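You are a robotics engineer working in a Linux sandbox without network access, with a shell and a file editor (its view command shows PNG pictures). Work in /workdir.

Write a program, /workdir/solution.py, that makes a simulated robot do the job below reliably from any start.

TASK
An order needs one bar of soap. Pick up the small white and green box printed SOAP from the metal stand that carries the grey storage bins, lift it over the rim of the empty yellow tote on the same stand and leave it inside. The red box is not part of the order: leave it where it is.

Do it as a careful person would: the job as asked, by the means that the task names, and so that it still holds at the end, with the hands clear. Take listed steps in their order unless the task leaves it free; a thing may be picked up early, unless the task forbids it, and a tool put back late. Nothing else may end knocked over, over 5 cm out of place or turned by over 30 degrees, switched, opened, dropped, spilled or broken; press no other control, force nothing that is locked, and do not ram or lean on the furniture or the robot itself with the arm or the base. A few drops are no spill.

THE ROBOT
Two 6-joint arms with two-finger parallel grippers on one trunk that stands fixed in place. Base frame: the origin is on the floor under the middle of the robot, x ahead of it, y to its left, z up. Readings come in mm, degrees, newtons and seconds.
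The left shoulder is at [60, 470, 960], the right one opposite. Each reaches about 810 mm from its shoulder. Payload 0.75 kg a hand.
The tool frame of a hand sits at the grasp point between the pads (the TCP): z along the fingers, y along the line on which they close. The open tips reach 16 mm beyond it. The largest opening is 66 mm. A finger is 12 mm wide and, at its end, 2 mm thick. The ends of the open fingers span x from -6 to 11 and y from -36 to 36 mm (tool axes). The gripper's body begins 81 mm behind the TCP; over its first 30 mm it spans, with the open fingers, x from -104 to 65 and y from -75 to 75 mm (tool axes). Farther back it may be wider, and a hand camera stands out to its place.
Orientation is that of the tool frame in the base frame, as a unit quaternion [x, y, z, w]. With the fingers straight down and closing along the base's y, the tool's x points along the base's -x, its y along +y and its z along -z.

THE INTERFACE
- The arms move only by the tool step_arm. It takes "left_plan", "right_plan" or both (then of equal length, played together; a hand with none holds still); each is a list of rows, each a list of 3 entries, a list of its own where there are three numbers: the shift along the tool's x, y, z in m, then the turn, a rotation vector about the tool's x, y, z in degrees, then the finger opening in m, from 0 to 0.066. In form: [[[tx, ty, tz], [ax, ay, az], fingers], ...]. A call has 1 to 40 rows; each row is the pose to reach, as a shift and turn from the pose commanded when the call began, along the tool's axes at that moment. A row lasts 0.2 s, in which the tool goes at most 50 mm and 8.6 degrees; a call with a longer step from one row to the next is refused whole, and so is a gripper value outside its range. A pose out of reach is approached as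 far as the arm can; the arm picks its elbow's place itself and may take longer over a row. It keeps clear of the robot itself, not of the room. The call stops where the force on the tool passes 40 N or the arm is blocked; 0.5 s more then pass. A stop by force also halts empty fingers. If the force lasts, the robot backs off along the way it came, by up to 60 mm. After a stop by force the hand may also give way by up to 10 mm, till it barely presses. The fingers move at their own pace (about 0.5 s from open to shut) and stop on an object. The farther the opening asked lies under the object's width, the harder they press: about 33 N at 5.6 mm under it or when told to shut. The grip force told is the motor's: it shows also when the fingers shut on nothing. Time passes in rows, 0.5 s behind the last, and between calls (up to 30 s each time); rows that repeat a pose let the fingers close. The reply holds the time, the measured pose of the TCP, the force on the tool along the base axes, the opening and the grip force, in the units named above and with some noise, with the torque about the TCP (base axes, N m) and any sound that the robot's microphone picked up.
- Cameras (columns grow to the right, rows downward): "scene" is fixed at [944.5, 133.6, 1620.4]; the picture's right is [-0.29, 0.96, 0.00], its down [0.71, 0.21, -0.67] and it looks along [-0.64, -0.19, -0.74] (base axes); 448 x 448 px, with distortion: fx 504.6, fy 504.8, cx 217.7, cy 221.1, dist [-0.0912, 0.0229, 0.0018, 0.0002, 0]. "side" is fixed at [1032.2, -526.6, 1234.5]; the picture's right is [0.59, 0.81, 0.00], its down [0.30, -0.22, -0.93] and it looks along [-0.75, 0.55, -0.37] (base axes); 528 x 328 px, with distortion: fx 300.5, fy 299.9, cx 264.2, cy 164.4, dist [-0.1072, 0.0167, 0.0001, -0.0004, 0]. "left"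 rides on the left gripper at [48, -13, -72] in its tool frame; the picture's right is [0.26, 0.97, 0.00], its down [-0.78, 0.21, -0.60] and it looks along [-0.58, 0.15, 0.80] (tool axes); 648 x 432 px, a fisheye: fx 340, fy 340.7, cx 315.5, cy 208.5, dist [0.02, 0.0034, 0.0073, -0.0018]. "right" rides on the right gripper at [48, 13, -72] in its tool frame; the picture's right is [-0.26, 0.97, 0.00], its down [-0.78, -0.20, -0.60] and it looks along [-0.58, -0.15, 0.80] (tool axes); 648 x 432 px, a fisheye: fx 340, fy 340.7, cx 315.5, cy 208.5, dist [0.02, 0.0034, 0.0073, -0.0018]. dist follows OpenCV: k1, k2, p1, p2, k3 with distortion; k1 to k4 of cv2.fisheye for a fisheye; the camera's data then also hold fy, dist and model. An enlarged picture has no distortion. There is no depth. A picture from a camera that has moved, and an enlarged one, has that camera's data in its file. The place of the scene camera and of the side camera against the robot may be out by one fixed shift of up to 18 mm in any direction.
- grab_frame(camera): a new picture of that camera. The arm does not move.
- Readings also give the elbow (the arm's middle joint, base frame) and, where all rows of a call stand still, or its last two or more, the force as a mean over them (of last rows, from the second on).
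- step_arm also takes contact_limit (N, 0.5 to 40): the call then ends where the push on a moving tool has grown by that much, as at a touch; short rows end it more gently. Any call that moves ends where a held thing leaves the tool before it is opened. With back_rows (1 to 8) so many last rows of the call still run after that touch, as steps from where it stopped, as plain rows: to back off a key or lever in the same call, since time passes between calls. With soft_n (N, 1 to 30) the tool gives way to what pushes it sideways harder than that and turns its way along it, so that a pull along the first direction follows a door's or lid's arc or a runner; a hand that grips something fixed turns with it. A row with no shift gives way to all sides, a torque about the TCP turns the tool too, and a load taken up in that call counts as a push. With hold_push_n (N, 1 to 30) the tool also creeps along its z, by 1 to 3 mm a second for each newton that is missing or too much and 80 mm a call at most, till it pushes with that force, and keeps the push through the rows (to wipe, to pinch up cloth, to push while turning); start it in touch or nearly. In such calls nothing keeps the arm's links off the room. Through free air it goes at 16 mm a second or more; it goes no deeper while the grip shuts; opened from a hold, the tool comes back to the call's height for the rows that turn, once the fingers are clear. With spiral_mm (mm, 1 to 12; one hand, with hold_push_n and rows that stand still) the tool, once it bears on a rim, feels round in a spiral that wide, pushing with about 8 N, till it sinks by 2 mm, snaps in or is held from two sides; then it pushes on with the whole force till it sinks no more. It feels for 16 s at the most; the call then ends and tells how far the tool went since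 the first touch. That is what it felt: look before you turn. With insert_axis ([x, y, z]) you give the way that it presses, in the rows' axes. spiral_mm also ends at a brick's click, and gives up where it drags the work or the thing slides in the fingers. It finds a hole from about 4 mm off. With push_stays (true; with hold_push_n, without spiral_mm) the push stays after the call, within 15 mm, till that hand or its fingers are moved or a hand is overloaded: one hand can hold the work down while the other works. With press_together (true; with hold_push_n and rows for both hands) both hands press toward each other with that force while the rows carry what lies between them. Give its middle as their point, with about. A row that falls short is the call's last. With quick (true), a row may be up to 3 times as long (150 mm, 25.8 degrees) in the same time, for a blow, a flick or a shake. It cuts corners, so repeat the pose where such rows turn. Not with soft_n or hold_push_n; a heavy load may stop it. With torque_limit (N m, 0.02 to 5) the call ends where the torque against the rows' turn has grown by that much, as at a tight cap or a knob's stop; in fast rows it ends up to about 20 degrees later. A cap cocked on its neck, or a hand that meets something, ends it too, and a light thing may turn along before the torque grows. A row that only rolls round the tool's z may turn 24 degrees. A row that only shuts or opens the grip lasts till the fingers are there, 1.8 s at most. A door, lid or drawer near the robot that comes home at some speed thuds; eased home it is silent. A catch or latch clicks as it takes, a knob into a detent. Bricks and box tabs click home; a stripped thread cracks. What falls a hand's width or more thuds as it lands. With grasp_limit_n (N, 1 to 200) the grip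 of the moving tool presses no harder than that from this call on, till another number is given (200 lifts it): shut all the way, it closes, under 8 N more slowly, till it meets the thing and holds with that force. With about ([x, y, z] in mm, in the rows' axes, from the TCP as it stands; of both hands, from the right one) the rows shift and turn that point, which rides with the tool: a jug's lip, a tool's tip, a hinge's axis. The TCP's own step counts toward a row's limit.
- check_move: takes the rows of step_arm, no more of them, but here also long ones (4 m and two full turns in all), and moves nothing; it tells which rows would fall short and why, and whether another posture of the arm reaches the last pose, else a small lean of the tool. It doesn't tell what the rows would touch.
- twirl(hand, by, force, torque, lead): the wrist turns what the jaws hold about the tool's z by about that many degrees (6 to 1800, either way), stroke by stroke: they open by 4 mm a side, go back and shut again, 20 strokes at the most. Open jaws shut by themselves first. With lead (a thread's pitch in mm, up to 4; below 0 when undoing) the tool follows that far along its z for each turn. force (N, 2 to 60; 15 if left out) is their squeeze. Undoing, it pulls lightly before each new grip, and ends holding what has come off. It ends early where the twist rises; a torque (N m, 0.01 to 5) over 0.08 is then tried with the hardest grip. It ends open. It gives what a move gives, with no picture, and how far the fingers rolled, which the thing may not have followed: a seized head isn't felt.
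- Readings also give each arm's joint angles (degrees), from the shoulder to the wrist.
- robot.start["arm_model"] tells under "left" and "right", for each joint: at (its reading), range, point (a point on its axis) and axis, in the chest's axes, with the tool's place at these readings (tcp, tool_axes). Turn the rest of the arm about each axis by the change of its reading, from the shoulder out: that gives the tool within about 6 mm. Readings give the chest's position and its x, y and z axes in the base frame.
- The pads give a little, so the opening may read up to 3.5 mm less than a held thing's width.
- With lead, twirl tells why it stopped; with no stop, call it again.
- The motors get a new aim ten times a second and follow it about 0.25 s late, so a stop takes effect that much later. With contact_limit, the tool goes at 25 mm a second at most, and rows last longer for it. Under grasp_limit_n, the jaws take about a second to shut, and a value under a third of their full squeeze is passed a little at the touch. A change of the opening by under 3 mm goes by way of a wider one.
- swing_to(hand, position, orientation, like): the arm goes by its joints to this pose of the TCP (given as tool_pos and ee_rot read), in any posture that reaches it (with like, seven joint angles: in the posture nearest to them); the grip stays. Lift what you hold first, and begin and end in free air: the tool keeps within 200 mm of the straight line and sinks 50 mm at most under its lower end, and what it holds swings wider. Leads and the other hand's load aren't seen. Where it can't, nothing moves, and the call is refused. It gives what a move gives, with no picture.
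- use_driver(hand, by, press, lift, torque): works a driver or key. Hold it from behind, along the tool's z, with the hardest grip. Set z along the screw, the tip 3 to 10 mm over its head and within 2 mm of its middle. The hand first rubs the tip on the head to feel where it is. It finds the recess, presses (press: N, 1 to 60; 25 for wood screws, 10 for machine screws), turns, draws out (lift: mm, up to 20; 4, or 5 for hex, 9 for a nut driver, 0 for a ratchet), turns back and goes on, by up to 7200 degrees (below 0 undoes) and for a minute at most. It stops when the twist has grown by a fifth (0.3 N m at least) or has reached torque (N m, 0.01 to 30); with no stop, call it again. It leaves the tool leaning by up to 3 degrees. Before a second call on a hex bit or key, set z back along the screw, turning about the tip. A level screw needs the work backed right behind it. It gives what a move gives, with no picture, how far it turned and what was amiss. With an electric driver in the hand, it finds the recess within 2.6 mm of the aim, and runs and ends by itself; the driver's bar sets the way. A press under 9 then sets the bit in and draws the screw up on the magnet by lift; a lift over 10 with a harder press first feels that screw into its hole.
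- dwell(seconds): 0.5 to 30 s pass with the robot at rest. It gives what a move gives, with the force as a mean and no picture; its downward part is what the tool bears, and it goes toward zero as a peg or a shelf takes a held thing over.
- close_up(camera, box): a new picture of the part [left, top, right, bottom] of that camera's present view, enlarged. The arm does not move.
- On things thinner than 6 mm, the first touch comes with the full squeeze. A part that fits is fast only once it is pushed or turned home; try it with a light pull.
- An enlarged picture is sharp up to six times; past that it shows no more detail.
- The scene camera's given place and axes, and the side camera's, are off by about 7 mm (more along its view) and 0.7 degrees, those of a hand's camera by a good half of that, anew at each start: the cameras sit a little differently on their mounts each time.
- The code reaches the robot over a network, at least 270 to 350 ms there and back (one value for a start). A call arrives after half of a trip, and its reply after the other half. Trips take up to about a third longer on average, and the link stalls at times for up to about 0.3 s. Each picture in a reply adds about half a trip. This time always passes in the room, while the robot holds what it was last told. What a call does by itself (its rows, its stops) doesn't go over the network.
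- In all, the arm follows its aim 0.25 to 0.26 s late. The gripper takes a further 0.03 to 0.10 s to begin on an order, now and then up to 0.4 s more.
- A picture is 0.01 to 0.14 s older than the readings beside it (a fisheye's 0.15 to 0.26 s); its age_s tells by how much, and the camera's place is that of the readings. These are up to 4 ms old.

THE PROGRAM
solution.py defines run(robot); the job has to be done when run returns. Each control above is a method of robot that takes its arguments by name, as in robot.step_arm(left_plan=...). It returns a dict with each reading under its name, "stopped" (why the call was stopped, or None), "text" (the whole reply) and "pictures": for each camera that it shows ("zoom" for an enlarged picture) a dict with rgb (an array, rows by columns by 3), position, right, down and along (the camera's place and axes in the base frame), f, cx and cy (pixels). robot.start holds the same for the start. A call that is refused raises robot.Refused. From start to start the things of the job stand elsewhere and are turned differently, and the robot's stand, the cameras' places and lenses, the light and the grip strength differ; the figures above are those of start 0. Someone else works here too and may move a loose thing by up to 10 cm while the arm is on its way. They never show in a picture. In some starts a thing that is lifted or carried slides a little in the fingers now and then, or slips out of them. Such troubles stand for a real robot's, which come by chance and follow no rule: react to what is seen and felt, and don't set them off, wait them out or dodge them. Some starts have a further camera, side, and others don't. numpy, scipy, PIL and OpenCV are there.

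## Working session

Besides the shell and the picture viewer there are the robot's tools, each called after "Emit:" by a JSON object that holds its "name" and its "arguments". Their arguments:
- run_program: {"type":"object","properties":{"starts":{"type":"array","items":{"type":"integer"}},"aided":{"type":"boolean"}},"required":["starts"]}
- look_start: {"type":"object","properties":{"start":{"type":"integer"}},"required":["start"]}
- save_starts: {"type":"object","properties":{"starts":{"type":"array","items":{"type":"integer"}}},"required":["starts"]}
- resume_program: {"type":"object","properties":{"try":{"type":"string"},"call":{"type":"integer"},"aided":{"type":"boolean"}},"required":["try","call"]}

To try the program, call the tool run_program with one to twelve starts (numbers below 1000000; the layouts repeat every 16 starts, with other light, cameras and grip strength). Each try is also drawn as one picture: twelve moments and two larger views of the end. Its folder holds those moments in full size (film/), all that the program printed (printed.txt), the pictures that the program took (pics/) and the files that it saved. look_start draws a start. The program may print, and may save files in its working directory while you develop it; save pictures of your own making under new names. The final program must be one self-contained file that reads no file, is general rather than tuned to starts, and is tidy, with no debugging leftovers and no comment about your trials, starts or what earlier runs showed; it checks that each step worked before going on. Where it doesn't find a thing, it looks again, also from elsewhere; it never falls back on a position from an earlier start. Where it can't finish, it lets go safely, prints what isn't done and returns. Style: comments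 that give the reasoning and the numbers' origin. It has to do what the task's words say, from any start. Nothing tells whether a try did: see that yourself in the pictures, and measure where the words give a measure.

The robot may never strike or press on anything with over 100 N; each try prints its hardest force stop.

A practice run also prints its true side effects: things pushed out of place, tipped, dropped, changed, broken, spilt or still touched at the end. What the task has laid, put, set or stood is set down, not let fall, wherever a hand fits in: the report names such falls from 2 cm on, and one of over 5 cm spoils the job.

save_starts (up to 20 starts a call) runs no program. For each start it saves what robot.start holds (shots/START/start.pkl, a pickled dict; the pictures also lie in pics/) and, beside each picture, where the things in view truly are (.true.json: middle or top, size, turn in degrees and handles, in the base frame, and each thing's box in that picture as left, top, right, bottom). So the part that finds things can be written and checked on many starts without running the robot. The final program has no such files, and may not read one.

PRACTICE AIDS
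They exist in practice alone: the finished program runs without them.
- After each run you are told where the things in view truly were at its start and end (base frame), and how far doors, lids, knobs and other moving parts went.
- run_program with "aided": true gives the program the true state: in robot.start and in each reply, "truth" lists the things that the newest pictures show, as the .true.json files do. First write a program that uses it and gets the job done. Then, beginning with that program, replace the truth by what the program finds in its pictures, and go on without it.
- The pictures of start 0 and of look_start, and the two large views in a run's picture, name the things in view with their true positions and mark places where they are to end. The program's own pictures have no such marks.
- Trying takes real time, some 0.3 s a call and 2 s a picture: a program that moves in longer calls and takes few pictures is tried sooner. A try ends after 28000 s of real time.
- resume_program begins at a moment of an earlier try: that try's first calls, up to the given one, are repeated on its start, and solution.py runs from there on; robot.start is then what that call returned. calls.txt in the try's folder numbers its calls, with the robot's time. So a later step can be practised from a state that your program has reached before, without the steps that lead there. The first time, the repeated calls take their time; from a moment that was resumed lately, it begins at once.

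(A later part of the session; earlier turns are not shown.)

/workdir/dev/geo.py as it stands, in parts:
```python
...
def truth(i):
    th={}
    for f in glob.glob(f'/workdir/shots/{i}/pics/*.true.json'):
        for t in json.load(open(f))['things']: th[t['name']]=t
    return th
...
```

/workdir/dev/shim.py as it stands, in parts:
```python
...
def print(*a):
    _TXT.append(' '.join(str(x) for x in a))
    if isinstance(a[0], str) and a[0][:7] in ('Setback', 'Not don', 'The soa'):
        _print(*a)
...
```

```bash
cd /workdir/dev; cat p3_job.py
```

```text
# ---------------------------------------------------------------------------- the job

GRIP_DEPTH = 26.0                        # the tips go this far down the box's 35 mm sides
# A hand nears the box along this way (tool axes). It slants by 20 degrees from the fingers
# toward the camera's line of sight, which keeps the whole box in view.
SLANT = np.array([-0.34, 0, 0.94])
FLOOR_PLACES = grid(range(-30, 31, 5), range(-120, 121, 20), (TOTE_FLOOR,))   # tote's frame


def approach(grip, height):
    """The tool's pose at this height on its way down to a grip."""
    return grip.backed(height / -(grip.R @ SLANT)[..., 2:], SLANT)


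class Job:
    def __init__(self, robot):
        self.robot = robot
        self.arms = [Arm(robot, "left"), Arm(robot, "right")]
        self.fixed = [name for name in ("scene", "side") if name in robot.start["pictures"]]
        self.tote = None                 # its origin lies on the stand, under its middle
        self.watch = None                # a fixed camera, and the tote as that camera has it
        self.taken_from = None           # where the box lay, once it has been picked up

    @property
    def stand(self):
        return self.tote.p[2]

    @property
    def rim(self):
        return self.stand + TOTE_HEIGHT

    @property
    def bins(self):
        """The x beyond which the storage bins may stand: their front is 335 mm behind the
        tote's middle."""
        return self.tote.p[0] + 310

    @property
    def holder(self):
        return next((arm for arm in self.arms if arm.held is not None), None)

    def fixed_view(self, name):
        return View(self.robot.grab_frame(camera=name)["pictures"][name])

    def nearest_arm(self, place):
        return min(self.arms, key=lambda arm: np.linalg.norm(place - arm.shoulder))

    def other(self, arm):
        return self.arms[arm is self.arms[0]]

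    # ------------------------------------------------------------------ room to move

    def clearance(self, arm, poses):
        """The least gap that the hand, its load and the forearm keep to the tote and the bins,
        and the gripper's body to the things on the stand. For a stack of poses."""
        into = self.tote.inverse()
        poses_in = into @ poses

        def gaps(points):
            """How far points are from the wall's outer face and from its inner face."""
            outer, over = tote_wall_distance(points), points[..., 2] - TOTE_HEIGHT
            return [np.where((level > 0) & (over > 0), np.hypot(level, over), np.maximum(level, over))
                    for level in (outer, -outer - TOTE_WALL)]

        load = np.zeros((0, 3)) if arm.held is None else arm.held @ SOAP_HULL
        outside, inside = gaps(poses_in[:, None] @ np.concatenate([HAND_HULL, load]))
        # All of the hand has to be on the same side of the wall.
        hand = np.maximum(outside.min(1), inside.min(1))
        forearm = np.linspace(poses.backed(arm.hand).p, arm.posture(poses)[0], 24, axis=1)
        forearm = np.maximum(*gaps(into @ forearm)).min(1) - FOREARM_RADIUS
        body = (poses_in[:, None] @ BODY_HULL)[..., 2].min(1) - SOAP[2]
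        ahead = self.bins - (poses[:, None] @ HAND_HULL)[..., 0].max(1)
        return np.min([hand, forearm, body, ahead], 0)

    def passable(self, arm, *poses, margin=20):
        """Whether the arm can follow straight ways through these poses, clear of the tote."""
        way = Pose.stack([poses[0]] + [pose for a, b in zip(poses, poses[1:])
                                       for pose in a.way_to(b, 20, 6)])
        _, rolls, strain = arm.posture(way)
        room = self.clearance(arm, way)
        # A way may begin in a tight spot as long as it gets no tighter.
        return (strain.max() <= max(1, strain[0] + 0.05) and room.min() >= min(margin, room[0] - 3)
                and np.abs(np.diff(rolls, axis=0)).max() < 30)

    def route(self, arm, goal, margin=20):
        """Waypoints to a goal: straight, or else up, across above the rim and down."""
        start = arm.pose
        high = max(self.rim + 80, start.p[2], goal.p[2])
        over_start, over_goal = (pose.shifted((high - pose.p[2]) * UP) for pose in (start, goal))
        # Drawn in toward the shoulder, a stretched arm can rise further.
        drawn_in = over_start.shifted(unit((arm.shoulder - start.p) * [1, 1, 0]) * 60)
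        for way in ([goal], [over_start, goal], [drawn_in, goal], [over_goal, goal],
                    [over_start, over_goal, goal], [drawn_in, over_goal, goal]):
            if self.passable(arm, start, *way, margin=margin):
                return way
        return None

    def travel(self, arm, goals, costs):
        """Go to the cheapest of these goals, well clear of the tote, that there is a route to."""
        strain = arm.posture(goals)[2]
        fit = (strain < 1) & (self.clearance(arm, goals) > 35)
        for index in sorted(np.flatnonzero(fit), key=lambda i: costs[i] + strain[i])[:60]:
            way = self.route(arm, goals[index], 30)
            if way:
                for pose in way:
                    arm.reach(pose)
                return
        raise Trouble("the %s arm has no clear way" % arm.side)

    def look_at(self, arm, place, distance, heading=0, marks=None):
        """Bring a hand's camera to see a place from about this distance and compass heading,
        with the fingers well above the rim, and take a picture. As many of the marks as can
        be are to show through the tote's opening."""
        options = grid(range(-90, 91, 15), (-15, 0, 15, 30), (0, 50, 100, 170), (28, 15))
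        axes = np.array([turn((heading + yaw) * UP) @ turn([0, -pitch, 0]) @ DOWNWARD
                         for yaw, pitch, _, _ in options])
        # The camera sees just past the fingertips at 28 degrees off the fingers, and nearer
        # to the picture's top at 15.
        off = np.radians(options[:, 3])
        sights = CAMERA + (distance + options[:, 2:3]) * np.c_[-np.sin(off), 0 * off, np.cos(off)]
        goals = Pose(place - Pose(np.zeros(3), axes) @ sights, axes)
        costs = np.abs(options - [0, 0, 0, 28]) @ [1 / 60, 1 / 40, 1 / 100, 1 / 8]
        costs += 9 * (goals.p[:, 2] < self.rim + 40)
        if marks is not None:
            eyes = (goals @ CAMERA)[:, None]
            costs += 12 * (1 - self.through_opening(eyes, marks - eyes, 10).mean(1))
        self.travel(arm, goals, costs)
        return arm.look()

    def through_opening(self, eye, rays, margin):
        """Which rays from an eye pass into the tote, this far inside its rim."""
        run = (self.rim - eye[..., 2:]) / np.minimum(rays[..., 2:], -0.01)
        return tote_wall_distance(self.tote.inverse() @ (eye + run * rays)) < -TOTE_WALL - margin

    def parked(self, arm):
        ahead, aside, _ = arm.pose.p - arm.shoulder
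        return ahead < 370 and abs(aside) < 130 and arm.pose.p[2] > self.rim + 60

    def park(self, arm):
        """Take a hand out of the other's way: high up, in front of its own shoulder."""
        if self.parked(arm):
            return
        options = grid((260, 340), (-100, 0), (100, 160), range(-180, 180, 30), (0, 25, 50))
        goals = Pose.stack([
            Pose([arm.shoulder[0] + ahead, arm.shoulder[1] + aside * np.sign(arm.shoulder[1]),
                  self.rim + up], turn([0, -pitch, 0]) @ turn(roll * UP) @ DOWNWARD)
            for ahead, aside, up, roll, pitch in options])
        self.travel(arm, goals, np.abs(options[:, 3]) / 90 + options[:, 4] / 60)

    def withdraw(self, arm):
        """Open an empty hand and draw it straight back from whatever is between its fingers."""
        arm.set_grip(OPEN)
        for distance in (75, 50, 30):
            if not self.parked(arm) and self.passable(arm, arm.pose, arm.pose.backed(distance), margin=8):
                arm.reach(arm.pose.backed(distance))
                return

    # ------------------------------------------------------------------ finding things

    def find_tote(self):
        """Find the tote roughly from afar, then closely with the hand on its side."""
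        for source in self.fixed + self.arms:
            view = self.fixed_view(source) if source in self.fixed else source.look()
            rough = find_tote(view)
            if rough is None:
                continue
            seen, share = fit_rim(view, rough, 15, 0)
            note("watch", source, seen.p, share)
            self.watch = (source, seen) if source in self.fixed and share > SURE else None
            self.tote = rough
            arm = self.nearest_arm(rough.p)
            for heading in (0, -35 * np.sign(arm.shoulder[1])):
                view = self.look_at(arm, rough @ [0, 0, TOTE_HEIGHT], 340, heading)
                tote, share = fit_rim(view, rough, 20, 2.5)
                note("rim", arm.side, tote.p, share)
                if share > SURE:
                    self.tote = tote
                    return
        raise Trouble("the tote was not found")

    def follow_tote(self):
        """Whether someone has moved the tote; if so, its pose is brought up to date. A fixed
        camera's own error drops out of the difference between two of its pictures."""
        if self.watch is None:
            return False
        name, before = self.watch
        view = self.fixed_view(name)
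        seen, share = fit_rim(view, before, [4, 4, 1], 0)
        if share < SURE:
            # Either an arm hides it, or it stands elsewhere, up to 100 mm away.
            fits = [fit_rim(view, before.shifted([x, y, 0]).turned(yaw * UP), [20, 20, 1], 0)
                    for x, y, yaw in grid((-65, 0, 65), (-65, 0, 65), (-15, 0, 15))]
            seen, best = max(fits, key=lambda fit: fit[1])
            note("sought", seen.p - before.p, share, best)
            if best < max(share, 0.35) + 0.1:
                return False
        distance, angle = before.apart(seen)
        note("followed", distance, angle, share)
        if distance < 4 and angle < 1.5:
            return False
        self.tote = self.tote.shifted(seen.p - before.p).turned(turn_of(seen.R @ before.R.T))
        self.watch = name, seen
        return True

    def green_places(self, view):
        """The two likeliest places for the box in a view, short of the bins."""
        return [(place, contrast) for place, contrast in green_spots(view, self.stand + 25)
                if place[0] < self.bins - 50][:2]

    def find_soap(self):
        """Find the box on the stand. Returns the arm that looks at it and the box's pose."""
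        spots = [spot for name in self.fixed for spot in self.green_places(self.fixed_view(name))]
        places = [place for place, _ in sorted(spots, key=lambda spot: -spot[1])]
        # Should the fixed cameras miss it, the hands search the stand on both sides of the tote.
        places += [self.tote @ [0, y, 25] for y in (-320, -240, 320, -520, 520)]
        for place in places:
            arm = self.nearest_arm(place)
            try:
                self.park(self.other(arm))
                view = self.look_at(arm, place, 340)
            except Trouble:
                continue
            for spot, contrast in self.green_places(view):
                soap, share = find_resting_soap(view, spot, self.stand)
                note("spot", spot, contrast, soap.p, turn_of(soap.R), share, greenest_near(view, soap, 0)[1] * 100)
                # The red box has nearly the same size, so the colour is checked once more.
                if share > SURE and greenest_near(view, soap, 0)[1] > 0:
                    return arm, soap
        raise Trouble("the soap was not found")

    def soap_in_tote(self):
        """Look down into the tote for something that is pale, and greener than its plastic."""
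        arm = self.nearest_arm(self.tote.p)
        self.park(self.other(arm))
        marks = self.tote @ grid((-65, 0, 65), (-140, 0, 140), (30,))
        for heading in (60, 105):
            view = self.look_at(arm, self.tote @ [0, 0, 30], 400, -heading * np.sign(arm.shoulder[1]), marks)
            keep("floor", view, self.tote)
            pixels = np.argwhere(view.free.T)
            columns, rows = pixels[self.through_opening(view.camera.p, view.rays(pixels), 12)].T
            if len(rows) == 0:
                continue
            green, yellow, light = (image[rows, columns] for image in
                                    (view.green, view.yellow - view.plain, view.light))
            patch = np.zeros(view.free.shape, np.uint8)
            patch[rows, columns] = ((green > np.median(green) + 0.05) & (yellow < np.median(yellow) * 0.6)
                                    & (light > np.median(light) - 0.2))
            areas = cv2.connectedComponentsWithStats(patch)[2][1:, cv2.CC_STAT_AREA]
            # At 400 mm a pixel covers 1.4 square mm: this is half of the box's smallest face.
            note("in tote", areas.max(initial=0))
            if areas.max(initial=0) > 750:
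                return True
        return False

    def see_resting(self, arm, soap, fit, shift, angle):
        """Fit the resting box anew, and learn from its lying level how the hand truly leans."""
        seen, share = fit(arm.look(), soap, shift, angle)
        note("resting", seen.p, turn_of(seen.R), share)
        if share < SURE:
            raise Trouble("the soap is no longer where it was")
        in_hand = arm.pose.inverse() @ seen
        arm.tilt = turn(turn_between(upright_axis(seen)[1], UP)) @ arm.tilt
        return arm.pose @ in_hand

    # ------------------------------------------------------------------ picking up

    def plan_pick(self, arm, soap):
        """The best grip on the resting box (the tool's pose in the box's frame) and the route
        to above it."""
        upright, up = upright_axis(soap)
        up = soap.R.T @ up
        across = np.eye(3)[1 if upright == 2 else 2]
        grips, costs = [], []
        for sign, pitch, roll in grid((1, -1), range(-40, 41, 5), (-10, -5, 0, 5, 10)):
            closing = sign * across
            along = np.cross(closing, up)
            axes = turn(roll * along) @ turn(-pitch * closing) @ tool_axes(-up, closing)
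            # The fingertips (their middle is at x 3.7) hold it halfway along, so that it hangs even.
            tips = (SOAP[upright] / 2 - GRIP_DEPTH) * up
            grips.append(Pose(tips - axes @ [3.7, 0, TIP], axes))
            # Leaning by 20 degrees lengthens the reach and leaves one end free for the other hand.
            costs.append(abs(abs(pitch) - 20) / 10 + (pitch < 0) / 2 + abs(roll) / 4)
        goals = soap @ Pose.stack(grips)
        hovers = approach(goals, 90)
        room = np.minimum(self.clearance(arm, goals), self.clearance(arm, hovers))
        strain = np.maximum(arm.posture(goals)[2], arm.posture(hovers)[2])
        costs = np.array(costs) + strain + np.clip(30 - room, 0, None) / 8 + arm.pose.apart(goals)[1] / 120
        for index in np.argsort(costs):
            if room[index] > 8 and strain[index] < 1:
                way = self.route(arm, hovers[index], margin=8)
                if way:
                    note("pick", turn_of(grips[index].R), room[index], strain[index], len(way))
                    return grips[index], way
        raise Trouble("no grip on the soap is within reach")

    def pick(self, arm, soap):
        soap = self.see_resting(arm, soap, fit_soap, 5, 2.5)
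        self.follow_tote()
        grip, way = self.plan_pick(arm, soap)
        for pose in way:
            arm.reach(pose)
        soap = self.see_resting(arm, soap, seek_soap, 7, 3)
        # The fingers clear the box by only 3 mm a side, so the camera steers them to just over
        # its top. The hand only ever sinks: turning back would first cross the joints' friction.
        for over in (34, 20, 12, 8, 6, 5, 4, 4, 3, 3):
            arm.move(approach(soap @ grip, GRIP_DEPTH + over))
            soap = self.see_resting(arm, soap, fit_soap, 3, 2)
            off = (soap @ grip).p - arm.pose.p
            note("off", off, off @ arm.pose.R[:, 1], arm.pose.apart(soap @ grip)[1])
            if -off[2] < GRIP_DEPTH + 9 and abs(off @ arm.pose.R[:, 1]) < 1.5:
                break
        # First just past the top edge: should a finger land on it, the soft arm presses little.
        for height in (GRIP_DEPTH - 12, 0):
            arm.move(approach(soap @ grip, height))
            note("in", (soap @ grip).p - arm.pose.p)
            if arm.pose.p[2] - (soap @ grip).p[2] > height + 8:
                raise Trouble("the fingers did not get down beside the soap")
        arm.close_on(soap, np.abs(grip.R[:, 1]).round() @ SOAP)
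        self.taken_from = soap.p

    # ------------------------------------------------------------------ handing over

    def plan_handover(self, giver, taker):
        """Where to hand the box over: the giver's route and the taker's grip (box's frame)."""
        # The taker closes on the thickness, which leaves 15 mm of play, at the end that is
        # farther from the giver's wrist. Held there, the box hangs far below the hand.
        end = -np.sign((giver.held.inverse() @ [0, 0, -giver.hand])[0])
        grips = [Pose([end * (SOAP[0] / 2 - 12), 0, 0], tool_axes([-end, 0, 0], [0, 0, sign]))
                 for sign in (1, -1)]
        start = giver.pose
        inward = -90 * np.sign(taker.shoulder[1])
        axes = [turn((inward + yaw) * UP) @ turn([0, -pitch, 0]) @ turn(roll * UP) @ DOWNWARD
                for yaw, pitch, roll in grid(range(-60, 61, 15), (30, 45, 60, 75), range(0, 360, 15))]
        # Over the opening, from where the taker has only a short way down.
        spots = grid((-45, -20, 10), range(-130, 131, 26), (TOTE_HEIGHT + 80, TOTE_HEIGHT + 110))
        takes = Pose(np.repeat(self.tote @ spots, len(axes), 0), np.tile(axes, (len(spots), 1, 1)))
        takes = takes.backed(35)
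        readies = takes.backed(110, SLANT)
        plans = []
        for grip in grips:
            if cdist(grip @ HAND_HULL, giver.held.inverse() @ BODY_HULL).min() < 20:
                continue
            gives = takes @ (giver.held @ grip).inverse()
            strains = np.array([taker.posture(takes)[2], taker.posture(readies)[2],
                                giver.posture(gives)[2], giver.posture(gives.backed(75))[2]])
            costs = (strains.mean(0) + strains.max(0) + np.repeat(np.abs(spots[:, 0]), len(axes)) / 100
                     + (start.apart(gives)[1] + taker.pose.apart(takes)[1]) / 150
                     + (takes.p[:, 2] - self.rim) / 200)
            plans += [(costs[i], gives[i], takes[i], grip) for i in np.argsort(costs)[:150]
                      if strains[:, i].max() < 0.9]
        for cost, give, take, grip in sorted(plans, key=lambda plan: plan[0]):
            if min(self.clearance(giver, give[None]), self.clearance(taker, take[None])) < 30:
                continue
            # Straight up until the box is higher than the rim, and only then across.
            raised = start.shifted(max(0, self.rim + 85 - start.p[2]) * UP)
            for inward in (0, 40, 80):
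                top = raised.shifted(unit((giver.shoulder - start.p) * [1, 0, 0]) * inward)
                if (self.passable(giver, start, top, margin=8) and self.passable(giver, top, give, margin=25)
                        and self.passable(taker, taker.pose, take.backed(110, SLANT), take)):
                    note("handover", cost, give.p, give.R[:, 2], take.p, take.R[:, 2], inward)
                    return [top, give], grip
        raise Trouble("there is no place to hand the soap over")

    def hand_over(self, giver, taker):
        self.follow_tote()
        (top, give), grip = self.plan_handover(giver, taker)
        taker.reach((give @ giver.held @ grip).backed(110, SLANT))
        giver.reach(top)
        giver.tilt = np.eye(3)           # the lean seen at the stand does not hold up here
        giver.reach(give)
        # The two arms' readings disagree by up to 30 mm, and the box may have slid in the
        # giver's fingers, so the taker's camera steers it.
        soap = giver.pose @ giver.held
        for distance, fit, shift, angle in ((80, seek_soap, 6, 6), (45, seek_soap, 4, 4), (0, fit_soap, 3, 3)):
            soap, share = fit(taker.look(), soap, shift, angle)
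            note("offered", soap.p, soap.apart(giver.pose @ giver.held), share, taker.pose.inverse() @ (soap @ grip).p)
            if share < SURE:
                raise Trouble("the soap is not seen in the other hand")
            taker.reach((soap @ grip).backed(distance, SLANT), within=6)
        note("taken", taker.pose.inverse() @ (soap @ grip).p)
        taker.close_on(soap, SOAP[2])
        giver.held = None
        self.withdraw(giver)

    # ------------------------------------------------------------------ setting down

    def plan_set_down(self, arm, places):
        """The route to above the best of these places (tote's frame) and the tool's pose with
        the box resting there; None if none can be reached."""
        held, places = arm.held, self.tote @ places
        # The box's face that looks most away from the hand is to go down.
        plumb = turn(turn_between(upright_axis(held)[1], UP))
        options = grid(range(-180, 180, 15), (0, 5, 10))
        axes = np.array([self.tote.R @ turn(yaw * UP) @ turn([0, -lean, 0]) @ DOWNWARD @ plumb
                         for yaw, lean in options])
        feet = (axes @ (held @ SOAP_HULL).T)[:, 2].min(1)
        offsets = (axes @ held.p) * [1, 1, 0] + feet[:, None] * UP
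        goals = Pose((places[:, None] - offsets).reshape(-1, 3), np.tile(axes, (len(places), 1, 1)))
        room, strain = self.clearance(arm, goals), arm.posture(goals)[2]
        costs = (np.tile(options[:, 1], len(places)) / 8 + strain - np.minimum(room, 40) / 5
                 + arm.pose.apart(goals)[1] / 150)
        for index in [i for i in np.argsort(costs) if room[i] > 10 and strain[i] < 0.9][:200]:
            goal = goals[index]
            # From here the gripper's body sinks straight past the rim.
            above = goal.shifted((self.rim + 60 - (goal @ BODY_HULL)[:, 2].min()) * UP)
            way = self.passable(arm, above, goal, margin=10) and self.route(arm, above, 15)
            if way:
                note("set down", goal.p, turn_of(goal.R @ DOWNWARD.T), room[index], strain[index], len(way), above.p)
                return way, goal
        return None

    def set_down(self, arm, places):
        """Rest the box on one of these places (tote's frame) and let go."""
        self.park(self.other(arm))
        self.follow_tote()
        plan = self.plan_set_down(arm, places)
        if plan is None:
            raise Trouble("the %s hand cannot reach the place for the soap" % arm.side)
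        way, goal = plan
        for pose in way:
            arm.reach(pose, within=6)
        if self.follow_tote():
            raise Trouble("the tote has been moved")
        # The box may have slid down in the fingers on the way, and would then bear sooner.
        expected = arm.pose @ arm.held
        seen, share = fit_soap(arm.look(), expected, 5, 4)
        note("hanging", seen.p - expected.p, seen.apart(expected), share)
        if share > SURE:
            goal = goal.shifted(((expected @ SOAP_HULL)[:, 2].min() - (seen @ SOAP_HULL)[:, 2].min()) * UP)
        arm.move(goal.shifted(35 * UP))
        # The joints' friction hides a light touch in the force, but the height shows it: the
        # hand stops following. The arm gives 1 mm to the newton, so two 6 mm steps press gently.
        heights = []
        while len(heights) < 3 or heights[-3] - heights[-1] > 4 or heights[-1] > 32:
            stopped = arm.step([arm.aim.shifted(-6 * UP)])
            heights.append(arm.read.p[2] - goal.p[2])
            note("sink", heights[-1])
            if stopped or heights[-1] < -35 or (len(heights) > 5 and heights[-6] - heights[-1] < 8):
                raise Trouble("the soap did not come to rest at the expected height")
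        arm.held = None
        self.withdraw(arm)

    # ------------------------------------------------------------------ the whole

    def attempt(self):
        """Carry the job on from the state that it is in."""
        if self.holder is None:
            self.find_tote()
            if self.taken_from is not None and self.soap_in_tote():
                return
            self.pick(*self.find_soap())
        # The arm beside the soap seldom reaches the tote's floor, and only a box that hangs
        # by its end keeps the wide gripper up where the tote is widest.
        arm = self.holder
        if upright_axis(arm.held)[0] != 0 or self.plan_set_down(arm, FLOOR_PLACES) is None:
            self.hand_over(arm, self.other(arm))
        self.set_down(self.holder, FLOOR_PLACES)
        if not self.soap_in_tote():
            raise Trouble("the soap is not seen in the tote")

    def regroup(self):
        """After a mishap, get the empty hands out of whatever they were near."""
        for arm in self.arms:
            with suppress(Trouble, self.robot.Refused):
                arm.step([arm.aim])      # a fresh reading tells whether it still holds the box
        for arm in self.arms:
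            if arm.held is None and self.tote is not None:
                with suppress(Trouble, self.robot.Refused):
                    self.withdraw(arm)
                    arm.tilt = np.eye(3)
                    self.park(arm)

    def put_back(self):
        """Rest the box on the stand, beside the tote, on the side of the hand that holds it."""
        side = np.sign(self.holder.shoulder[1])
        self.set_down(self.holder, grid((-40, 0, 40), (310 * side, 330 * side), (0,)))


def run(robot):
    job = Job(robot)
    for _ in range(6):
        try:
            job.attempt()
            print("The soap is in the tote.")
            return
        except (Trouble, robot.Refused) as trouble:
            print("Setback:", trouble)
            job.regroup()
    if job.holder is not None:
        with suppress(Trouble, robot.Refused):
            job.put_back()
        job.regroup()
    print("Not done: the soap is not in the tote" + (", and is still held." if job.holder else "."))
```

```bash
cd /workdir/dev; cat fake.py sm.sh show.py t5.py t7.py; ls ../runs; cat ../runs/009_start108/notes.txt | cut -c1-200 | head -120
```

```text
"""planner-only test with ideal arms"""
import sys, time
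from geo import *
import core; from core import *
core.note=lambda *a: None
class R_:
    def __init__(s,i): s.start=start(i)
def ideal(self,goal,within=0):
    self.read=Pose(goal.p,self.tilt.T@goal.R); self.aim=self.read
Arm.reach=ideal; Arm.look=lambda s:None; Arm.set_grip=lambda s,o:None
def trial(i,off=(0,0),yaw=0,upright=2,toff=(0,0,0)):
    T=truth(i); j=Job(R_(i)); j.tote=Pose(np.array(T['open tub']['centre'])*[1,1,0]+[0,0,702]+toff)
    soap=Pose(np.r_[np.array(T['soap box']['centre'][:2])+off,702+SOAP[upright]/2],turn(yaw*UP)@np.roll(np.eye(3),upright+1,1))
    L,R=j.arms
    try:
        j.look_at(j.nearest_arm(j.tote.p),j.tote@[0,0,218],340); j.park(L); j.look_at(R,soap.p,340)
        g,way=j.plan_pick(R,soap); R.reach(soap@g); R.held=g.inverse()
        if upright!=0 or j.plan_set_down(R,FLOOR_PLACES) is None:
            way,grip=j.plan_handover(R,L); R.reach(way[-1]); L.reach(R.pose@R.held@grip); L.held=grip.inverse(); R.held=None
            j.withdraw(R); j.park(R)
        else: return 'direct'
        p=j.plan_set_down(L,FLOOR_PLACES)
        if p is None: return 'no set down'
        room=j.clearance(L,p[1][None])[0]; L.reach(p[1]); L.held=None; j.withdraw(L); j.look_at(L,j.tote@[0,0,30],400,-60,j.tote @ grid((-65, 0, 65), (-140, 0, 140), (30,)))
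        return 'ok' if room>20 else 'ok tight'
    except Trouble as t: return str(t)
if __name__=='__main__':
    rng=np.random.default_rng(int(sys.argv[1])); import collections; C=collections.Counter()
    for k in range(int(sys.argv[2])):
        i=rng.choice([0,1,2,6,7,9,10]); mode=sys.argv[3]; a=rng.uniform(0,2*np.pi); off=rng.uniform(30,100)*np.array([np.cos(a),np.sin(a)])
        yaw=rng.uniform(-30,30); up=2; toff=rng.normal(size=3)*[7,7,4]
        if mode=='nom': off*=0.1; yaw*=.1
        if mode=='any': yaw=rng.uniform(-90,90); up=rng.choice([2,2,1,0]); off*=.6
        if mode=='tote': toff+=np.r_[off,0]; off*=0; yaw=0
        r=trial(i,off,yaw,up,toff); C[r]+=1
        if r not in('ok','direct'): print(i,truth(i)['soap box']['centre'][:2],off,round(yaw),up,toff,r)
    print(C)
for d in "$@"; do echo "== $d"; python3 - $d <<'P'
import sys,re
L=open(sys.argv[1]+'/notes.txt').read().split('\n'); out=[]; off=[]; sh=[]
def fl():
    global off,sh
    if off: print('   lateral',' '.join(off),'| shares',' '.join(sh))
    off=[];sh=[]
sink=[]
for l in L:
    w=l.split(' ')[0]
    if w=='off': off.append(l.split()[-2])
    elif w=='resting': sh.append(l.split()[-1])
    elif w=='offered': sh.append(re.search(r'\] (0\.\d+) \[',l).group(1))
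    elif w=='sink': sink.append(l.split()[1])
    elif w=='taken': print(l,'| shares',' '.join(sh)); sh=[]
    elif w in('rim','pick','Setback:','hanging','set','sought','drag','Not') or l.startswith('in '):
        fl()
        if sink: print('   sink',sink[-4:]); sink=[]
        print(re.sub(r'\s+',' ',l)[:120])
    elif 'stopped' in l: print(re.sub(r'\s+',' ',l)[:150])
P
done
import sys, pickle, glob
from geo import *
from core import *
def draw(e,zoom=1):
    name,_,cam,args,out,pic,free=e
    v=View(pic); v.camera=Pose(*cam); im=v.rgb[:,:,::-1].copy()
    def lines(edges,P,col):
        for a,b in edges:
            u=v.project(P@np.linspace(a,b,12)); cv2.polylines(im,[np.round(u*16).astype(np.int32)],False,col,1,cv2.LINE_AA,4)
    if name=='fit_soap':
        g=Pose(*args[0]); lines(soap_edges(g,v.camera.p),g,(255,120,0))
        r=Pose(*out[0]); lines(soap_edges(r,v.camera.p),r,(0,0,255))
    elif name=='fit_rim':
        r=Pose(*out[0]); C=[np.r_[TOTE_RIM*s,218] for s in ((1,1),(-1,1),(-1,-1),(1,-1))]; lines(zip(C,C[1:]+C[:1]),r,(0,0,255))
    else:
        v.camera=v.camera@Pose(*out[0]); lines(finger_outline(args[1]),Pose(*args[0]),(0,0,255))
    cv2.putText(im,f'{name} {out[1]:.2f}',(5,420),0,.9,(0,255,255),2)
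    return im
if __name__=='__main__':
    d=sorted(glob.glob('/workdir/runs/*'+sys.argv[1]+'*'))[-1]; log=pickle.load(open(d+'/log.pkl','rb'))
    idx=[i for i,e in enumerate(log) if e[0]!='fit_fingers'] if len(sys.argv)<3 else eval(sys.argv[2])
    l=[]
    for i in idx:
        im=draw(log[i]); cv2.putText(im,str(i),(5,30),0,1,(0,255,255),2); l.append(im)
    n=4 if len(l)>6 else 3 if len(l)>4 else 2
    cv2.imwrite('v.png',tile(l,n,min(1600,648*n)))
import pickle,glob,sys
from geo import *
from core import *
def load(e):
    v=View(e[5]); v.camera=Pose(*e[2]); v.free=np.unpackbits(e[6])[:v.free.size].reshape(v.free.shape).astype(np.float32); return v
if __name__=='__main__':
  l=[]
  for r in sorted(glob.glob('../runs/008_*')):
    log=pickle.load(open(f'{r}/log.pkl','rb'))
    for e in log:
        if e[0]=='floor':
            v=load(e); j=Job.__new__(Job); j.tote=Pose(*e[3][0])
            px=np.argwhere(v.free.T>0)[::3]; px=px[j.through_opening(v.camera.p,v.rays(px),15)]
            g=v.read(cv2.GaussianBlur(v.green,(0,0),2),px); y=v.read(cv2.GaussianBlur(v.yellow,(0,0),2),px)
            print(r[-7:],len(px),'g',np.round(np.percentile(g-np.median(g),[99,99.5,99.9,100]),3).tolist(),'y',np.round(np.percentile((y-v.plain)/(np.median(y)-v.plain),[0,.1,.5,1]),2).tolist(),[(int(((g-np.median(g)>t)&(y-v.plain<.5*(np.median(y)-v.plain))).sum()*3)) for t in (.04,.06,.08)])
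import pickle,glob,sys,re
from t5 import *
E1=[];E2=[];E0=[]
for r in sorted(glob.glob('../runs/009_*')):
    i=int(r.split('start')[1]); log=pickle.load(open(f'{r}/log.pkl','rb')); T=np.array(truth(i%16)['open tub']['centre'])-[0,0,109]
    e0,e1=[e for e in log if e[0]=='fit_rim'][:2]; s=Pose(*e0[4][0]); h=Pose(*e1[4][0]); cam=e1[2][0]
    d=turn(turn_of(s.R@h.R.T)); c=cam+d@(h.p-cam)
    print(i,'scene',s.p-T,turn_of(s.R)[2].round(1),'hand',h.p-T,turn_of(h.R)[2].round(1),'corrected',c-T); E0.append(s.p-T);E1.append(h.p-T);E2.append(c-T)
for E in (E0,E1,E2): print(np.mean(E,0),np.std(E,0))
002_start0
004_start1
005_start1
006_start1
006_start7
007_start1
007_start7
008_start0
008_start10
008_start2
008_start3
008_start4
008_start5
008_start6
008_start9
009_start108
009_start111
009_start112
009_start113
009_start114
009_start115
009_start116
009_start117
009_start118
009_start119
watch scene [511.5   50.9  734.37] 0.7
  #2 l t=2 rows=5 [288.5, 47.7, 1074.0] F [  6 -22   8] o 66.1 J [ 73  17  69 -28  86  73]  
rim left [500.21  43.1  698.26] 0.75
  #6 l t=7 rows=10 [318.5, 372.6, 1019.6] F [12 -5  3] o 66.1 J [ 20 -16 115   2  80  19]  
  #7 r t=8 rows=4 [403.4, -263.4, 1002.8] F [2 3 8] o 66.1 J [31  8 91  0 80 31]  
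spot [ 545.   -265.    723.26] 0.02 [ 562.71 -257.46  722.65] [-0.74 -2.37 -3.9 ] 0.77 2.8
resting [ 562.53 -257.93  722.76] [-1.2  -2.8  -3.94] 0.75
followed 0.17 0.02 0.7
pick [  1.23 159.86   6.98] 24.59 0.67 1
  #11 r t=13 rows=6 [479.0, -254.6, 813.6] F [4 2 5] o 66.1 J [ 31  26 108 -21  27  54]  
resting [ 548.53 -237.13  718.78] [ 2.7   0.02 -2.28] 0.72
  #13 r t=15 rows=1 [488.6, -247.8, 782.6] F [-12  -6   5] o 66.1 J [ 30  31 106 -19  22  49]  
resting [ 548.13 -241.89  718.35] [ 0.36  0.29 -2.34] 0.71
off [ 57.79   4.17 -56.25] 2.46 1.22
  #15 r t=17 rows=1 [507.3, -246.2, 773.0] F [-12  -7   6] o 66.1 J [ 29  34 103 -16  21  45]  
resting [ 548.5  -242.5   720.03] [-0.06  0.73 -2.  ] 0.73
off [ 39.83   2.39 -44.7 ] -0.28 0.74
  #17 r t=18 rows=1 [515.7, -244.3, 767.2] F [-14  -8   4] o 66.1 J [ 28  36 100 -14  22  44]  
resting [ 548.9  -242.31  720.07] [-0.27 -0.74 -2.32] 0.71
off [ 30.54   0.89 -39.8 ] -1.97 0.81
  #19 r t=20 rows=1 [517.2, -247.8, 759.4] F [-12  -8   7] o 66.1 J [ 28  37 100 -17  22  46]  
resting [ 547.79 -241.65  720.16] [ 0.67  0.93 -1.94] 0.7
off [ 29.17   4.33 -31.07] 3.5 1.44
  #21 r t=21 rows=1 [519.0, -242.6, 760.2] F [-14  -7   6] o 66.1 J [ 28  37  99 -13  22  42]  
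resting [ 548.49 -242.56  720.79] [ 0.56 -0.2  -1.92] 0.68
off [ 27.3   -1.7  -31.78] -3.38 1.09
  #23 r t=23 rows=1 [521.4, -245.8, 759.4] F [-6 -1  5] o 66.1 J [ 27  38  99 -10  21  39]  
resting [ 549.17 -243.37  719.96] [-0.95 -0.85 -2.26] 0.69
off [ 25.14   1.76 -32.05] -0.76 1.75
  #25 r t=25 rows=1 [537.4, -243.4, 754.0] F [-11  -6  17] o 66.1 J [ 27  40  96 -15  20  44]  
in [  9.14  -0.64 -26.65]
Setback: the fingers did not get down beside the soap
  #26 l t=26 rows=1 [316.5, 374.7, 1019.2] F [4 0 0] o 66.1 J [ 19 -16 115   2  80  19]  
  #27 r t=27 rows=1 [538.4, -242.2, 754.0] F [-9 -5 15] o 66.1 J [ 28  40  96 -16  20  44]  
  #28 l t=28 rows=3 [316.5, 374.9, 1019.1] F [ 3  0 -1] o 66.1 J [ 19 -16 115   2  80  19]  
  #29 r t=30 rows=3 [538.8, -241.9, 754.1] F [-7 -4 15] o 66.1 J [ 28  40  96 -16  20  44]  
  #30 r t=31 rows=3 [506.7, -256.4, 793.1] F [14  6 -9] o 66.1 J [ 28  31 103 -14  24  42]  
  #31 r t=32 rows=1 [505.9, -248.6, 821.6] F [ -2  -2 -10] o 66.1 J [ 29  27 103 -13  27  43]  
  #32 r t=34 rows=9 [327.8, -366.3, 1023.8] F [ 0  1 -9] o 66.1 J [ 21 -14 112   0  81  21]  
  #33 r t=36 rows=1 [321.9, -370.2, 1022.6] F [13  5  4] o 66.1 J [ 21 -15 113   0  81  21]  
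watch scene [511.34  50.82 734.19] 0.7
  #35 l t=39 rows=10 [290.2, 53.6, 1091.3] F [ -5  19 -11] o 66.1 J [ 73  16  68 -29  88  72]  
rim left [500.41  42.8  698.13] 0.78
  #39 l t=43 rows=10 [323.8, 362.7, 1010.8] F [13 -6  3] o 66.1 J [ 22 -13 114   0  79  21]  
  #40 r t=45 rows=4 [402.8, -269.6, 1001.4] F [-14  -7  -6] o 66.1 J [30  8 92  0 80 30]  
  #41 r t=46 rows=1 [411.5, -263.8, 996.4] F [-14  -9  -7] o 66.1 J [30 10 89  0 81 30]  
spot [ 550.   -270.    723.13] 0.02 [ 564.96 -259.39  723.09] [ -3.39   0.81 179.37] 0.75 2.61
resting [ 564.81 -259.26  723.19] [ -3.95   0.62 179.48] 0.76
followed 0.13 0.0 0.7
pick [172.41  -1.33 -30.4 ] 36.94 0.69 1
  #45 r t=51 rows=6 [478.8, -259.0, 816.6] F [4 3 6] o 66.1 J [ 30  24 109 -17  25  45]  
resting [ 551.88 -241.45  718.38] [   0.17    2.83 -179.07] 0.74
  #47 r t=53 rows=2 [494.3, -254.3, 780.4] F [-13  -5   6] o 66.1 J [ 28  31 106 -15  21  41]  
resting [ 552.55 -244.69  718.21] [  -0.25    0.23 -179.02] 0.72
off [ 56.45   8.   -54.31] 2.87 0.61
  #49 r t=54 rows=1 [513.8, -253.2, 772.1] F [-13  -6   6] o 66.1 J [ 27  34 102 -12  20  37]  
resting [ 551.61 -244.23  720.32] [  -0.83    1.07 -178.76] 0.74
off [ 36.33   6.9  -43.79] 2.81 0.87
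  #51 r t=56 rows=1 [519.3, -248.7, 767.6] F [-14  -7   5] o 66.1 J [ 27  36 100  -9  21  35]  
resting [ 552.05 -245.16  719.57] [   0.8    -1.02 -179.11] 0.73
off [ 30.34   2.63 -40.54] -2.06 0.85
  #53 r t=57 rows=1 [520.1, -251.4, 760.6] F [-12  -7   7] o 66.1 J [ 27  37 100 -11  21  37]  
resting [ 551.39 -244.11  719.85] [   0.28   -0.26 -179.1 ] 0.7
off [ 29.19   5.95 -33.09] 2.61 0.64
  #55 r t=59 rows=1 [522.4, -248.9, 759.9] F [-13  -8   7] o 66.1 J [ 27  37  99 -12  21  38]  
resting [ 551.02 -244.11  720.58] [  -1.3     1.61 -178.8 ] 0.73
off [ 27.23   2.63 -31.23] 0.04 1.18
  #57 r t=60 rows=1 [535.5, -246.0, 744.4] F [-13  -6   7] o 66.1 J [26 41 96 -9 20 34]  
in [ 14.13  -0.27 -15.73]
  #58 r t=61 rows=1 [550.7, -245.1, 729.2] F [-16  -6   6] o 66.1 J [25 45 92 -6 20 30]  
in [-1.07 -1.17 -0.53]
  #59 r t=63 rows=3 [552.0, -245.3, 728.4] F [-12  -5   5] o 59.7 J [25 45 91 -6 20 30]  
followed 0.21 0.01 0.71
handover 1.72 [ 477.57  -12.41 1002.43] [ 0.15  0.76 -0.63] [ 479.03   21.66 1013.63] [ 0.   -0.87 -0.5 ] 0
  #61 l t=66 rows=9 [435.8, 122.3, 1060.2] F [-14   9  -3] o 66.1 J [ 25  13  92  62  61 -15]  
  #62 l t=68 rows=1 [443.5, 115.3, 1057.0] F [-15   9  -2] o 66.1 J [ 25  15  90  64  61 -17]  
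  #63 r t=71 rows=13 [553.2, -246.0, 913.6] F [3 2 7] o 0.0 J [25 26 84 -2 48 26] stopped in row 12 (right hand): the held thing left the tool; the commanded pose is now the measured one 
Setback: the soap slipped out of the right hand
  #64 l t=72 rows=1 [444.3, 114.5, 1057.2] F [ 2 -1  1] o 66.1 J [ 25  15  90  64  61 -17]  
  #65 r t=73 rows=1 [552.8, -246.6, 911.9] F [3 0 6] o 0.0 J [25 26 84 -2 48 26]  
  #66 l t=74 rows=3 [444.3, 114.5, 1057.1] F [ 2 -1  0] o 66.1 J [ 25  15  90  64  61 -17]  
  #67 l t=76 rows=3 [447.7, 176.3, 1084.8] F [15 -6 -2] o 66.1 J [ 17  10  91  63  70 -16]  
  #68 l t=77 rows=1 [444.5, 180.5, 1092.3] F [ 9 -5 -3] o 66.1 J [ 17   9  91  62  70 -16]  
  #69 l t=79 rows=9 [317.8, 369.1, 1026.3] F [13 -4  4] o 66.1 J [ 21 -16 113   0  82  20]  
  #70 l t=80 rows=1 [316.3, 371.7, 1020.7] F [ 7 -1  7] o 66.1 J [ 21 -16 114   0  81  21]  
  #71 r t=82 rows=3 [551.9, -246.8, 909.1] F [-9 -4  1] o 65.8 J [25 26 84 -2 48 26]  
  #72 r t=84 rows=3 [527.7, -255.4, 957.7] F [ -1  -2 -10] o 65.8 J [25 20 84 -2 57 26]  
  #73 r t=85 rows=1 [528.3, -252.4, 981.3] F [  1  -1 -10] o 65.8 J [26 18 84 -2 57 27]  
  #74 r t=87 rows=7 [325.5, -365.7, 1032.0] F [13  6  3] o 65.8 J [ 21 -15 112   0  81  21]  
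  #75 r t=88 rows=1 [315.6, -371.6, 1019.5] F [8 4 6] o 65.8 J [ 21 -15 114   0  81  21]  
watch scene [511.45  50.87 734.34] 0.7
  #77 l t=92 rows=10 [288.5, 53.2, 1080.5] F [ -4  19 -10] o 66.1 J [ 73  16  70 -29  86  73]  
rim left [500.77  42.38 698.41] 0.76
  #79 l t=95 rows=10 [429.8, 160.7, 1011.1] F [-18  14  -8] o 66.1 J [ 40  25  64   0  90 -20]  
in tote 0
  #81 l t=97 rows=1 [431.2, 162.0, 1009.6] F [-18  14  -9] o 66.1 J [ 40  26  64   0  91 -20]  
in tote 0
  #85 l t=101 rows=9 [324.2, 368.3, 1012.0] F [12 -6  4] o 66.1 J [ 21 -13 113   0  80  20]  
  #86 r t=102 rows=4 [393.0, -276.3, 999.2] F [-13  -8  -6] o 65.8 J [30  6 95  0 79 31]  
spot [ 535.   -275.    723.41] 0.02 [ 551.99 -262.97  723.07] [-0.57 -2.18 -2.23] 0.76 2.89
resting [ 552.08 -262.99  722.89] [-0.53 -2.48 -2.3 ] 0.74
followed 0.05 0.02 0.7
pick [  0. 160.   0.] 19.05 0.58 1
  #90 r t=107 rows=6 [467.5, -252.8, 815.3] F [2 0 6] o 65.8 J [ 34  25 108 -27  31  58]  
resting [ 537.82 -242.85  718.39] [ 1.84 -0.42 -0.7 ] 0.7
  #92 r t=109 rows=2 [479.8, -246.0, 780.3] F [-12  -5   6] o 65.8 J [ 33  31 106 -27  25  56]  
resting [ 536.9  -245.51  718.36] [ 0.55  0.27 -0.57] 0.7
off [ 55.39  -0.09 -53.88] 1.02 0.88
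  #94 r t=110 rows=1 [495.0, -246.1, 772.8] F [-11  -7   6] o 65.8 J [ 32  34 104 -25  25  54]  
resting [ 536.86 -246.04  719.19] [ 0.15  0.06 -0.52] 0.7
off [ 39.91  -0.06 -45.77] 0.41 0.34
  #96 r t=112 rows=1 [502.5, -245.9, 764.5] F [-12  -7   6] o 65.8 J [ 31  36 102 -24  24  52]  
resting [ 536.53 -246.5   720.26] [ 0.1   1.03 -0.45] 0.71
off [ 32.82  -0.67 -35.82] -0.47 0.95
  #98 r t=114 rows=1 [508.6, -245.8, 764.3] F [-14  -7   4] o 65.8 J [ 30  36 100 -22  25  49]  
resting [ 537.25 -246.87  720.86] [ 0.31 -0.17 -0.57] 0.71
off [ 26.53  -1.29 -35.72] -1.23 0.42
  #100 r t=115 rows=1 [508.7, -246.8, 761.4] F [-13  -8   5] o 65.8 J [ 30  37 100 -21  25  49]  
resting [ 537.33 -247.1   720.48] [-0.37  0.14 -0.44] 0.69
off [ 26.73  -0.02 -33.05] 0.06 0.51
```

```bash
cd /workdir/runs; ls 009_start113; cat 009_start113/printed.txt | head; tail -5 009_start113/calls.txt | cut -c1-300; cd ../dev; sh sm.sh ../runs/009_start11[1-9] | grep -E "==|set down|hanging|sink|pick" | cut -c1-150; cat geo.py
```

```text
calls.txt
film
film.png
log.pkl
notes.txt
pics
printed.txt
solution.py
The soap is in the tote.
56 75.8 s step_arm
57 77.3 s step_arm
58 78.4 s step_arm
59 81.0 s step_arm
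60 81.4 s grab_frame
== ../runs/009_start111
pick [ -0. -160. 0.] 30.02 0.39 1
set down [455.98 95.15 778.38] [ 0.12 0. -91.14] 27.78 0.19 1 [455.98 95.15 888.76]
hanging [ 0.5 1.81 -6.46] [6.7 2.3] 0.72
   sink ['22.89', '17.39', '15.09', '14.49']
== ../runs/009_start112
pick [177.27 0. -31.26] 41.97 0.55 1
set down [513.65 156.78 787.58] [ 0.36 -0.46 -86.86] 25.58 0.28 2 [513.65 156.78 898.59]
hanging [ 3.18 1.68 -2.26] [4.3 1.7] 0.73
   sink ['5.39', '-0.11', '-0.31', '-0.71']
== ../runs/009_start113
pick [ 1.23 159.86 6.98] 31.27 0.45 1
set down [533.24 141.98 775.81] [ 0.02 0.23 -0.4 ] 11.64 0.71 1 [533.24 141.98 887.47]
hanging [-2.55 -0.56 0.17] [2.6 5.9] 0.7
   sink ['15.21', '10.31', '10.21', '10.01']
== ../runs/009_start114
pick [ 0. 160. -0.] 30.0 0.36 1
set down [554.81 193.52 777.14] [ 0.16 -0.25 -88.88] 26.58 0.54 1 [554.81 193.52 889.5 ]
hanging [ 0.47 1.81 -1.33] [2.3 3.6] 0.72
   sink ['12.85', '8.05', '7.55', '6.95']
== ../runs/009_start115
pick [ 0. 160. -0.] 25.76 0.28 1
set down [549.05 140.28 777.59] [ 0.18 -5.33 2.57] 18.38 0.69 1 [549.05 140.28 894.88]
hanging [-0.13 0.88 0.45] [1. 2.2] 0.57
   sink ['13.27', '8.47', '8.47', '7.67']
== ../runs/009_start116
pick [-177.27 -0. 31.26] 29.13 0.59 1
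pick [ 0. 160. 0.] 30.03 0.62 1
set down [504.48 140.7 786.55] [ -0.03 -0.38 -89.33] 27.03 0.31 1 [504.48 140.7 898.55]
hanging [2.02 3.14 0.3 ] [3.7 1.8] 0.76
   sink ['8.09', '4.39', '3.89', '3.29']
== ../runs/009_start117
pick [-177.27 -0. 31.26] 29.56 0.42 1
set down [561.3 191. 774.87] [ 0.28 -0.07 -90.28] 25.82 0.66 2 [561.3 191. 886.96]
hanging [ 0.56 0.04 -1.49] [1.6 2.9] 0.68
   sink ['18.45', '11.25', '8.05', '7.25']
== ../runs/009_start118
pick [172.41 -1.33 -30.4 ] 36.01 0.93 1
pick [177.27 0. -31.26] 33.41 0.78 1
pick [ 0. 160. 0.] 32.52 0.79 1
set down [452.91 144.42 777.56] [ -0.18 -0.21 -87.98] 27.17 0.0 1 [452.91 144.42 888.43]
hanging [ 0.93 2.04 -0.4 ] [2.3 1.6] 0.72
   sink ['15.97', '10.27', '9.87', '8.87']
== ../runs/009_start119
pick [ 0. 160. 0.] 22.92 0.74 1
set down [402.13 85.02 776.81] [ 0.48 -0.17 -89.64] 25.47 0.0 1 [402.13 85.02 890.55]
hanging [ 2.94 -0.01 1. ] [3.1 1.3] 0.73
   sink ['14.25', '9.45', '9.25', '8.85']
import numpy as np, cv2, pickle, json, glob, itertools
from scipy.spatial.transform import Rotation as Rot
np.set_printoptions(precision=1, suppress=True, linewidth=160)
def axes(p): return np.array([p['right'],p['down'],p['along']],float)
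def proj_c(p,X):
    X=np.asarray(X,float); x,y,z=X[...,0],X[...,1],X[...,2]
    m=p.get('model')
    if m=='fisheye':
        r=np.hypot(x,y)+1e-9; t=np.arctan2(r,z); k=p['dist']; t2=t*t
        s=t*(1+t2*(k[0]+t2*(k[1]+t2*(k[2]+t2*k[3]))))/r; a,b=x*s,y*s
    else:
        a,b=x/z,y/z
        if m=='radial':
            k1,k2,p1,p2,k3=p['dist']; r2=a*a+b*b; g=1+r2*(k1+r2*(k2+r2*k3))
            a,b=a*g+2*p1*a*b+p2*(r2+2*a*a), b*g+p1*(r2+2*b*b)+2*p2*a*b
    return np.stack([p['f']*a+p['cx'],p.get('fy',p['f'])*b+p['cy']],-1)
def proj(p,X): return proj_c(p,(np.asarray(X,float)-p['position'])@axes(p).T)
def box_edges(size):
    C=np.array(list(itertools.product((-.5,.5),repeat=3)))*size
    return [(C[i],C[j]) for i in range(8) for j in range(i) if (np.abs(C[i]-C[j])>0).sum()==1]
def draw_box(im,p,c,R,size,col=(0,0,255),s=1):
    for a,b in box_edges(np.array(size)):
        P=proj(p,(np.linspace(a,b,12))@R.T+c)
        cv2.polylines(im,[np.round(((P+.5)*s-.5)*16).astype(np.int32)],False,col,1,cv2.LINE_AA,4)
def start(i): return pickle.load(open(f'/workdir/shots/{i}/start.pkl','rb'))
def truth(i):
    th={}
    for f in glob.glob(f'/workdir/shots/{i}/pics/*.true.json'):
        for t in json.load(open(f))['things']: th[t['name']]=t
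    return th
def tile(l,n,w=None):
    h,w0=l[0].shape[:2]; l=[cv2.resize(x,(w0,h),interpolation=cv2.INTER_AREA) for x in l]
    while len(l)%n: l.append(np.zeros_like(l[0]))
    m=np.vstack([np.hstack(l[k:k+n]) for k in range(0,len(l),n)])
    if w: m=cv2.resize(m,None,fx=w/m.shape[1],fy=w/m.shape[1],interpolation=cv2.INTER_AREA)
    return m
```

```bash
cd /workdir/dev; grep -E "^(rim|handover|taken|set down)" ../runs/009_start113/notes.txt; grep -B8 -A3 "^set down" ../runs/009_start113/notes.txt | cut -c1-160; export OMP_NUM_THREADS=1; time python3 fake.py 1 30 nom; python3 - <<'P'
from geo import *
for i in range(16):
    T=truth(i); print(i,T['soap box']['centre'],T['soap box']['yaw'],T['open tub']['centre'],T['open tub']['yaw'],[ (k,v['centre']) for k,v in T.items() if k not in('soap box','open tub')][:1])
P
```

```text
rim left [557.42  42.93 690.02] 0.81
handover 2.05 [535.06 -39.39 993.2 ] [ 0.2   0.8  -0.57] [ 529.03   -5.65 1005.52] [ 0.22 -0.84 -0.5 ] 0
taken [-0.2  0.   0.1]
set down [533.24 141.98 775.81] [ 0.02  0.23 -0.4 ] 11.64 0.71 1 [533.24 141.98 887.47]
taken [-0.2  0.   0.1]
  #38 l t=50 rows=3 [518.2, -11.7, 996.1] F [-12   9   2] o 33.8 J [39 35 69 54 33 -9]  
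  #39 r t=52 rows=3 [534.4, -37.6, 995.2] F [ 1 -1  2] o 65.9 J [ 32  35  67  54  46 -98]  
  #40 r t=53 rows=3 [522.6, -94.6, 1021.3] F [16 10  0] o 65.9 J [  27   26   77   54   50 -101]  
  #41 r t=54 rows=1 [519.5, -98.2, 1037.3] F [14  9 -1] o 65.9 J [  27   24   77   54   51 -101]  
  #42 r t=58 rows=17 [319.5, -369.1, 1022.7] F [10  5  2] o 65.9 J [ 22 -15 113  -1  81  20]  
  #43 r t=60 rows=1 [318.1, -372.8, 1011.9] F [5 3 5] o 65.9 J [ 21 -15 115   0  80  21]  
followed 0.19 0.0 0.7
set down [533.24 141.98 775.81] [ 0.02  0.23 -0.4 ] 11.64 0.71 1 [533.24 141.98 887.47]
  #45 l t=64 rows=13 [533.7, 137.8, 885.7] F [-26  18  -1] o 33.8 J [35 55 35  0 91 34]  
followed 0.16 0.05 0.71
hanging [-2.55 -0.56  0.17] [2.6 5.9] 0.7
1 [600.0, -250.0] [-4.8  0.9] -3 2 [ 1.9 -6.9 -4.4] ok tight
1 [600.0, -250.0] [ 4.7 -3.7] 1 2 [ 1.8  6.3 -1.4] ok tight
10 [550.0, -300.0] [ 5.7 -5. ] -2 2 [  1.4 -11.4  -4.8] ok tight
1 [600.0, -250.0] [-8.5 -0.3] -1 2 [-1.6  3.   1.1] ok tight
1 [600.0, -250.0] [-2.1  5.4] 3 2 [ 4.6 13.8  0.8] ok tight
Counter({'ok': 25, 'ok tight': 5})
0 [550.0, -250.0, 719.0] 0.0 [510.0, 60.0, 811.0] 0.0 []
1 [600.0, -250.0, 719.0] 0.0 [560.0, 60.0, 811.0] 0.0 []
2 [600.0, -200.0, 719.0] 0.0 [560.0, 110.0, 811.0] 0.0 []
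3 [600.0, -250.0, 719.0] 0.0 [560.0, 60.0, 811.0] 0.0 []
4 [550.0, -250.0, 719.0] 0.0 [510.0, 60.0, 811.0] 0.0 []
5 [600.0, -200.0, 719.0] 0.0 [560.0, 110.0, 811.0] 0.0 []
6 [500.0, -250.0, 719.0] 0.0 [460.0, 60.0, 811.0] 0.0 [('stationery box', [500.0, -400.0, 724.0])]
7 [450.0, -200.0, 719.0] 0.0 [410.0, 110.0, 811.0] 0.0 []
8 [600.0, -250.0, 719.0] 0.0 [560.0, 60.0, 811.0] 0.0 []
9 [500.0, -300.0, 719.0] 0.0 [460.0, 10.0, 811.0] 0.0 [('stationery box', [500.0, -450.0, 724.0])]
10 [550.0, -300.0, 719.0] 0.0 [510.0, 10.0, 811.0] 0.0 []
11 [600.0, -200.0, 719.0] 0.0 [560.0, 110.0, 811.0] 0.0 []
12 [550.0, -250.0, 719.0] 0.0 [510.0, 60.0, 811.0] 0.0 []
13 [550.0, -300.0, 719.0] 0.0 [510.0, 10.0, 811.0] 0.0 []
14 [550.0, -250.0, 719.0] 0.0 [510.0, 60.0, 811.0] 0.0 []
15 [500.0, -300.0, 719.0] 0.0 [460.0, 10.0, 811.0] 0.0 []
real	0m22.365s
user	0m21.154s
sys	0m0.706s
```

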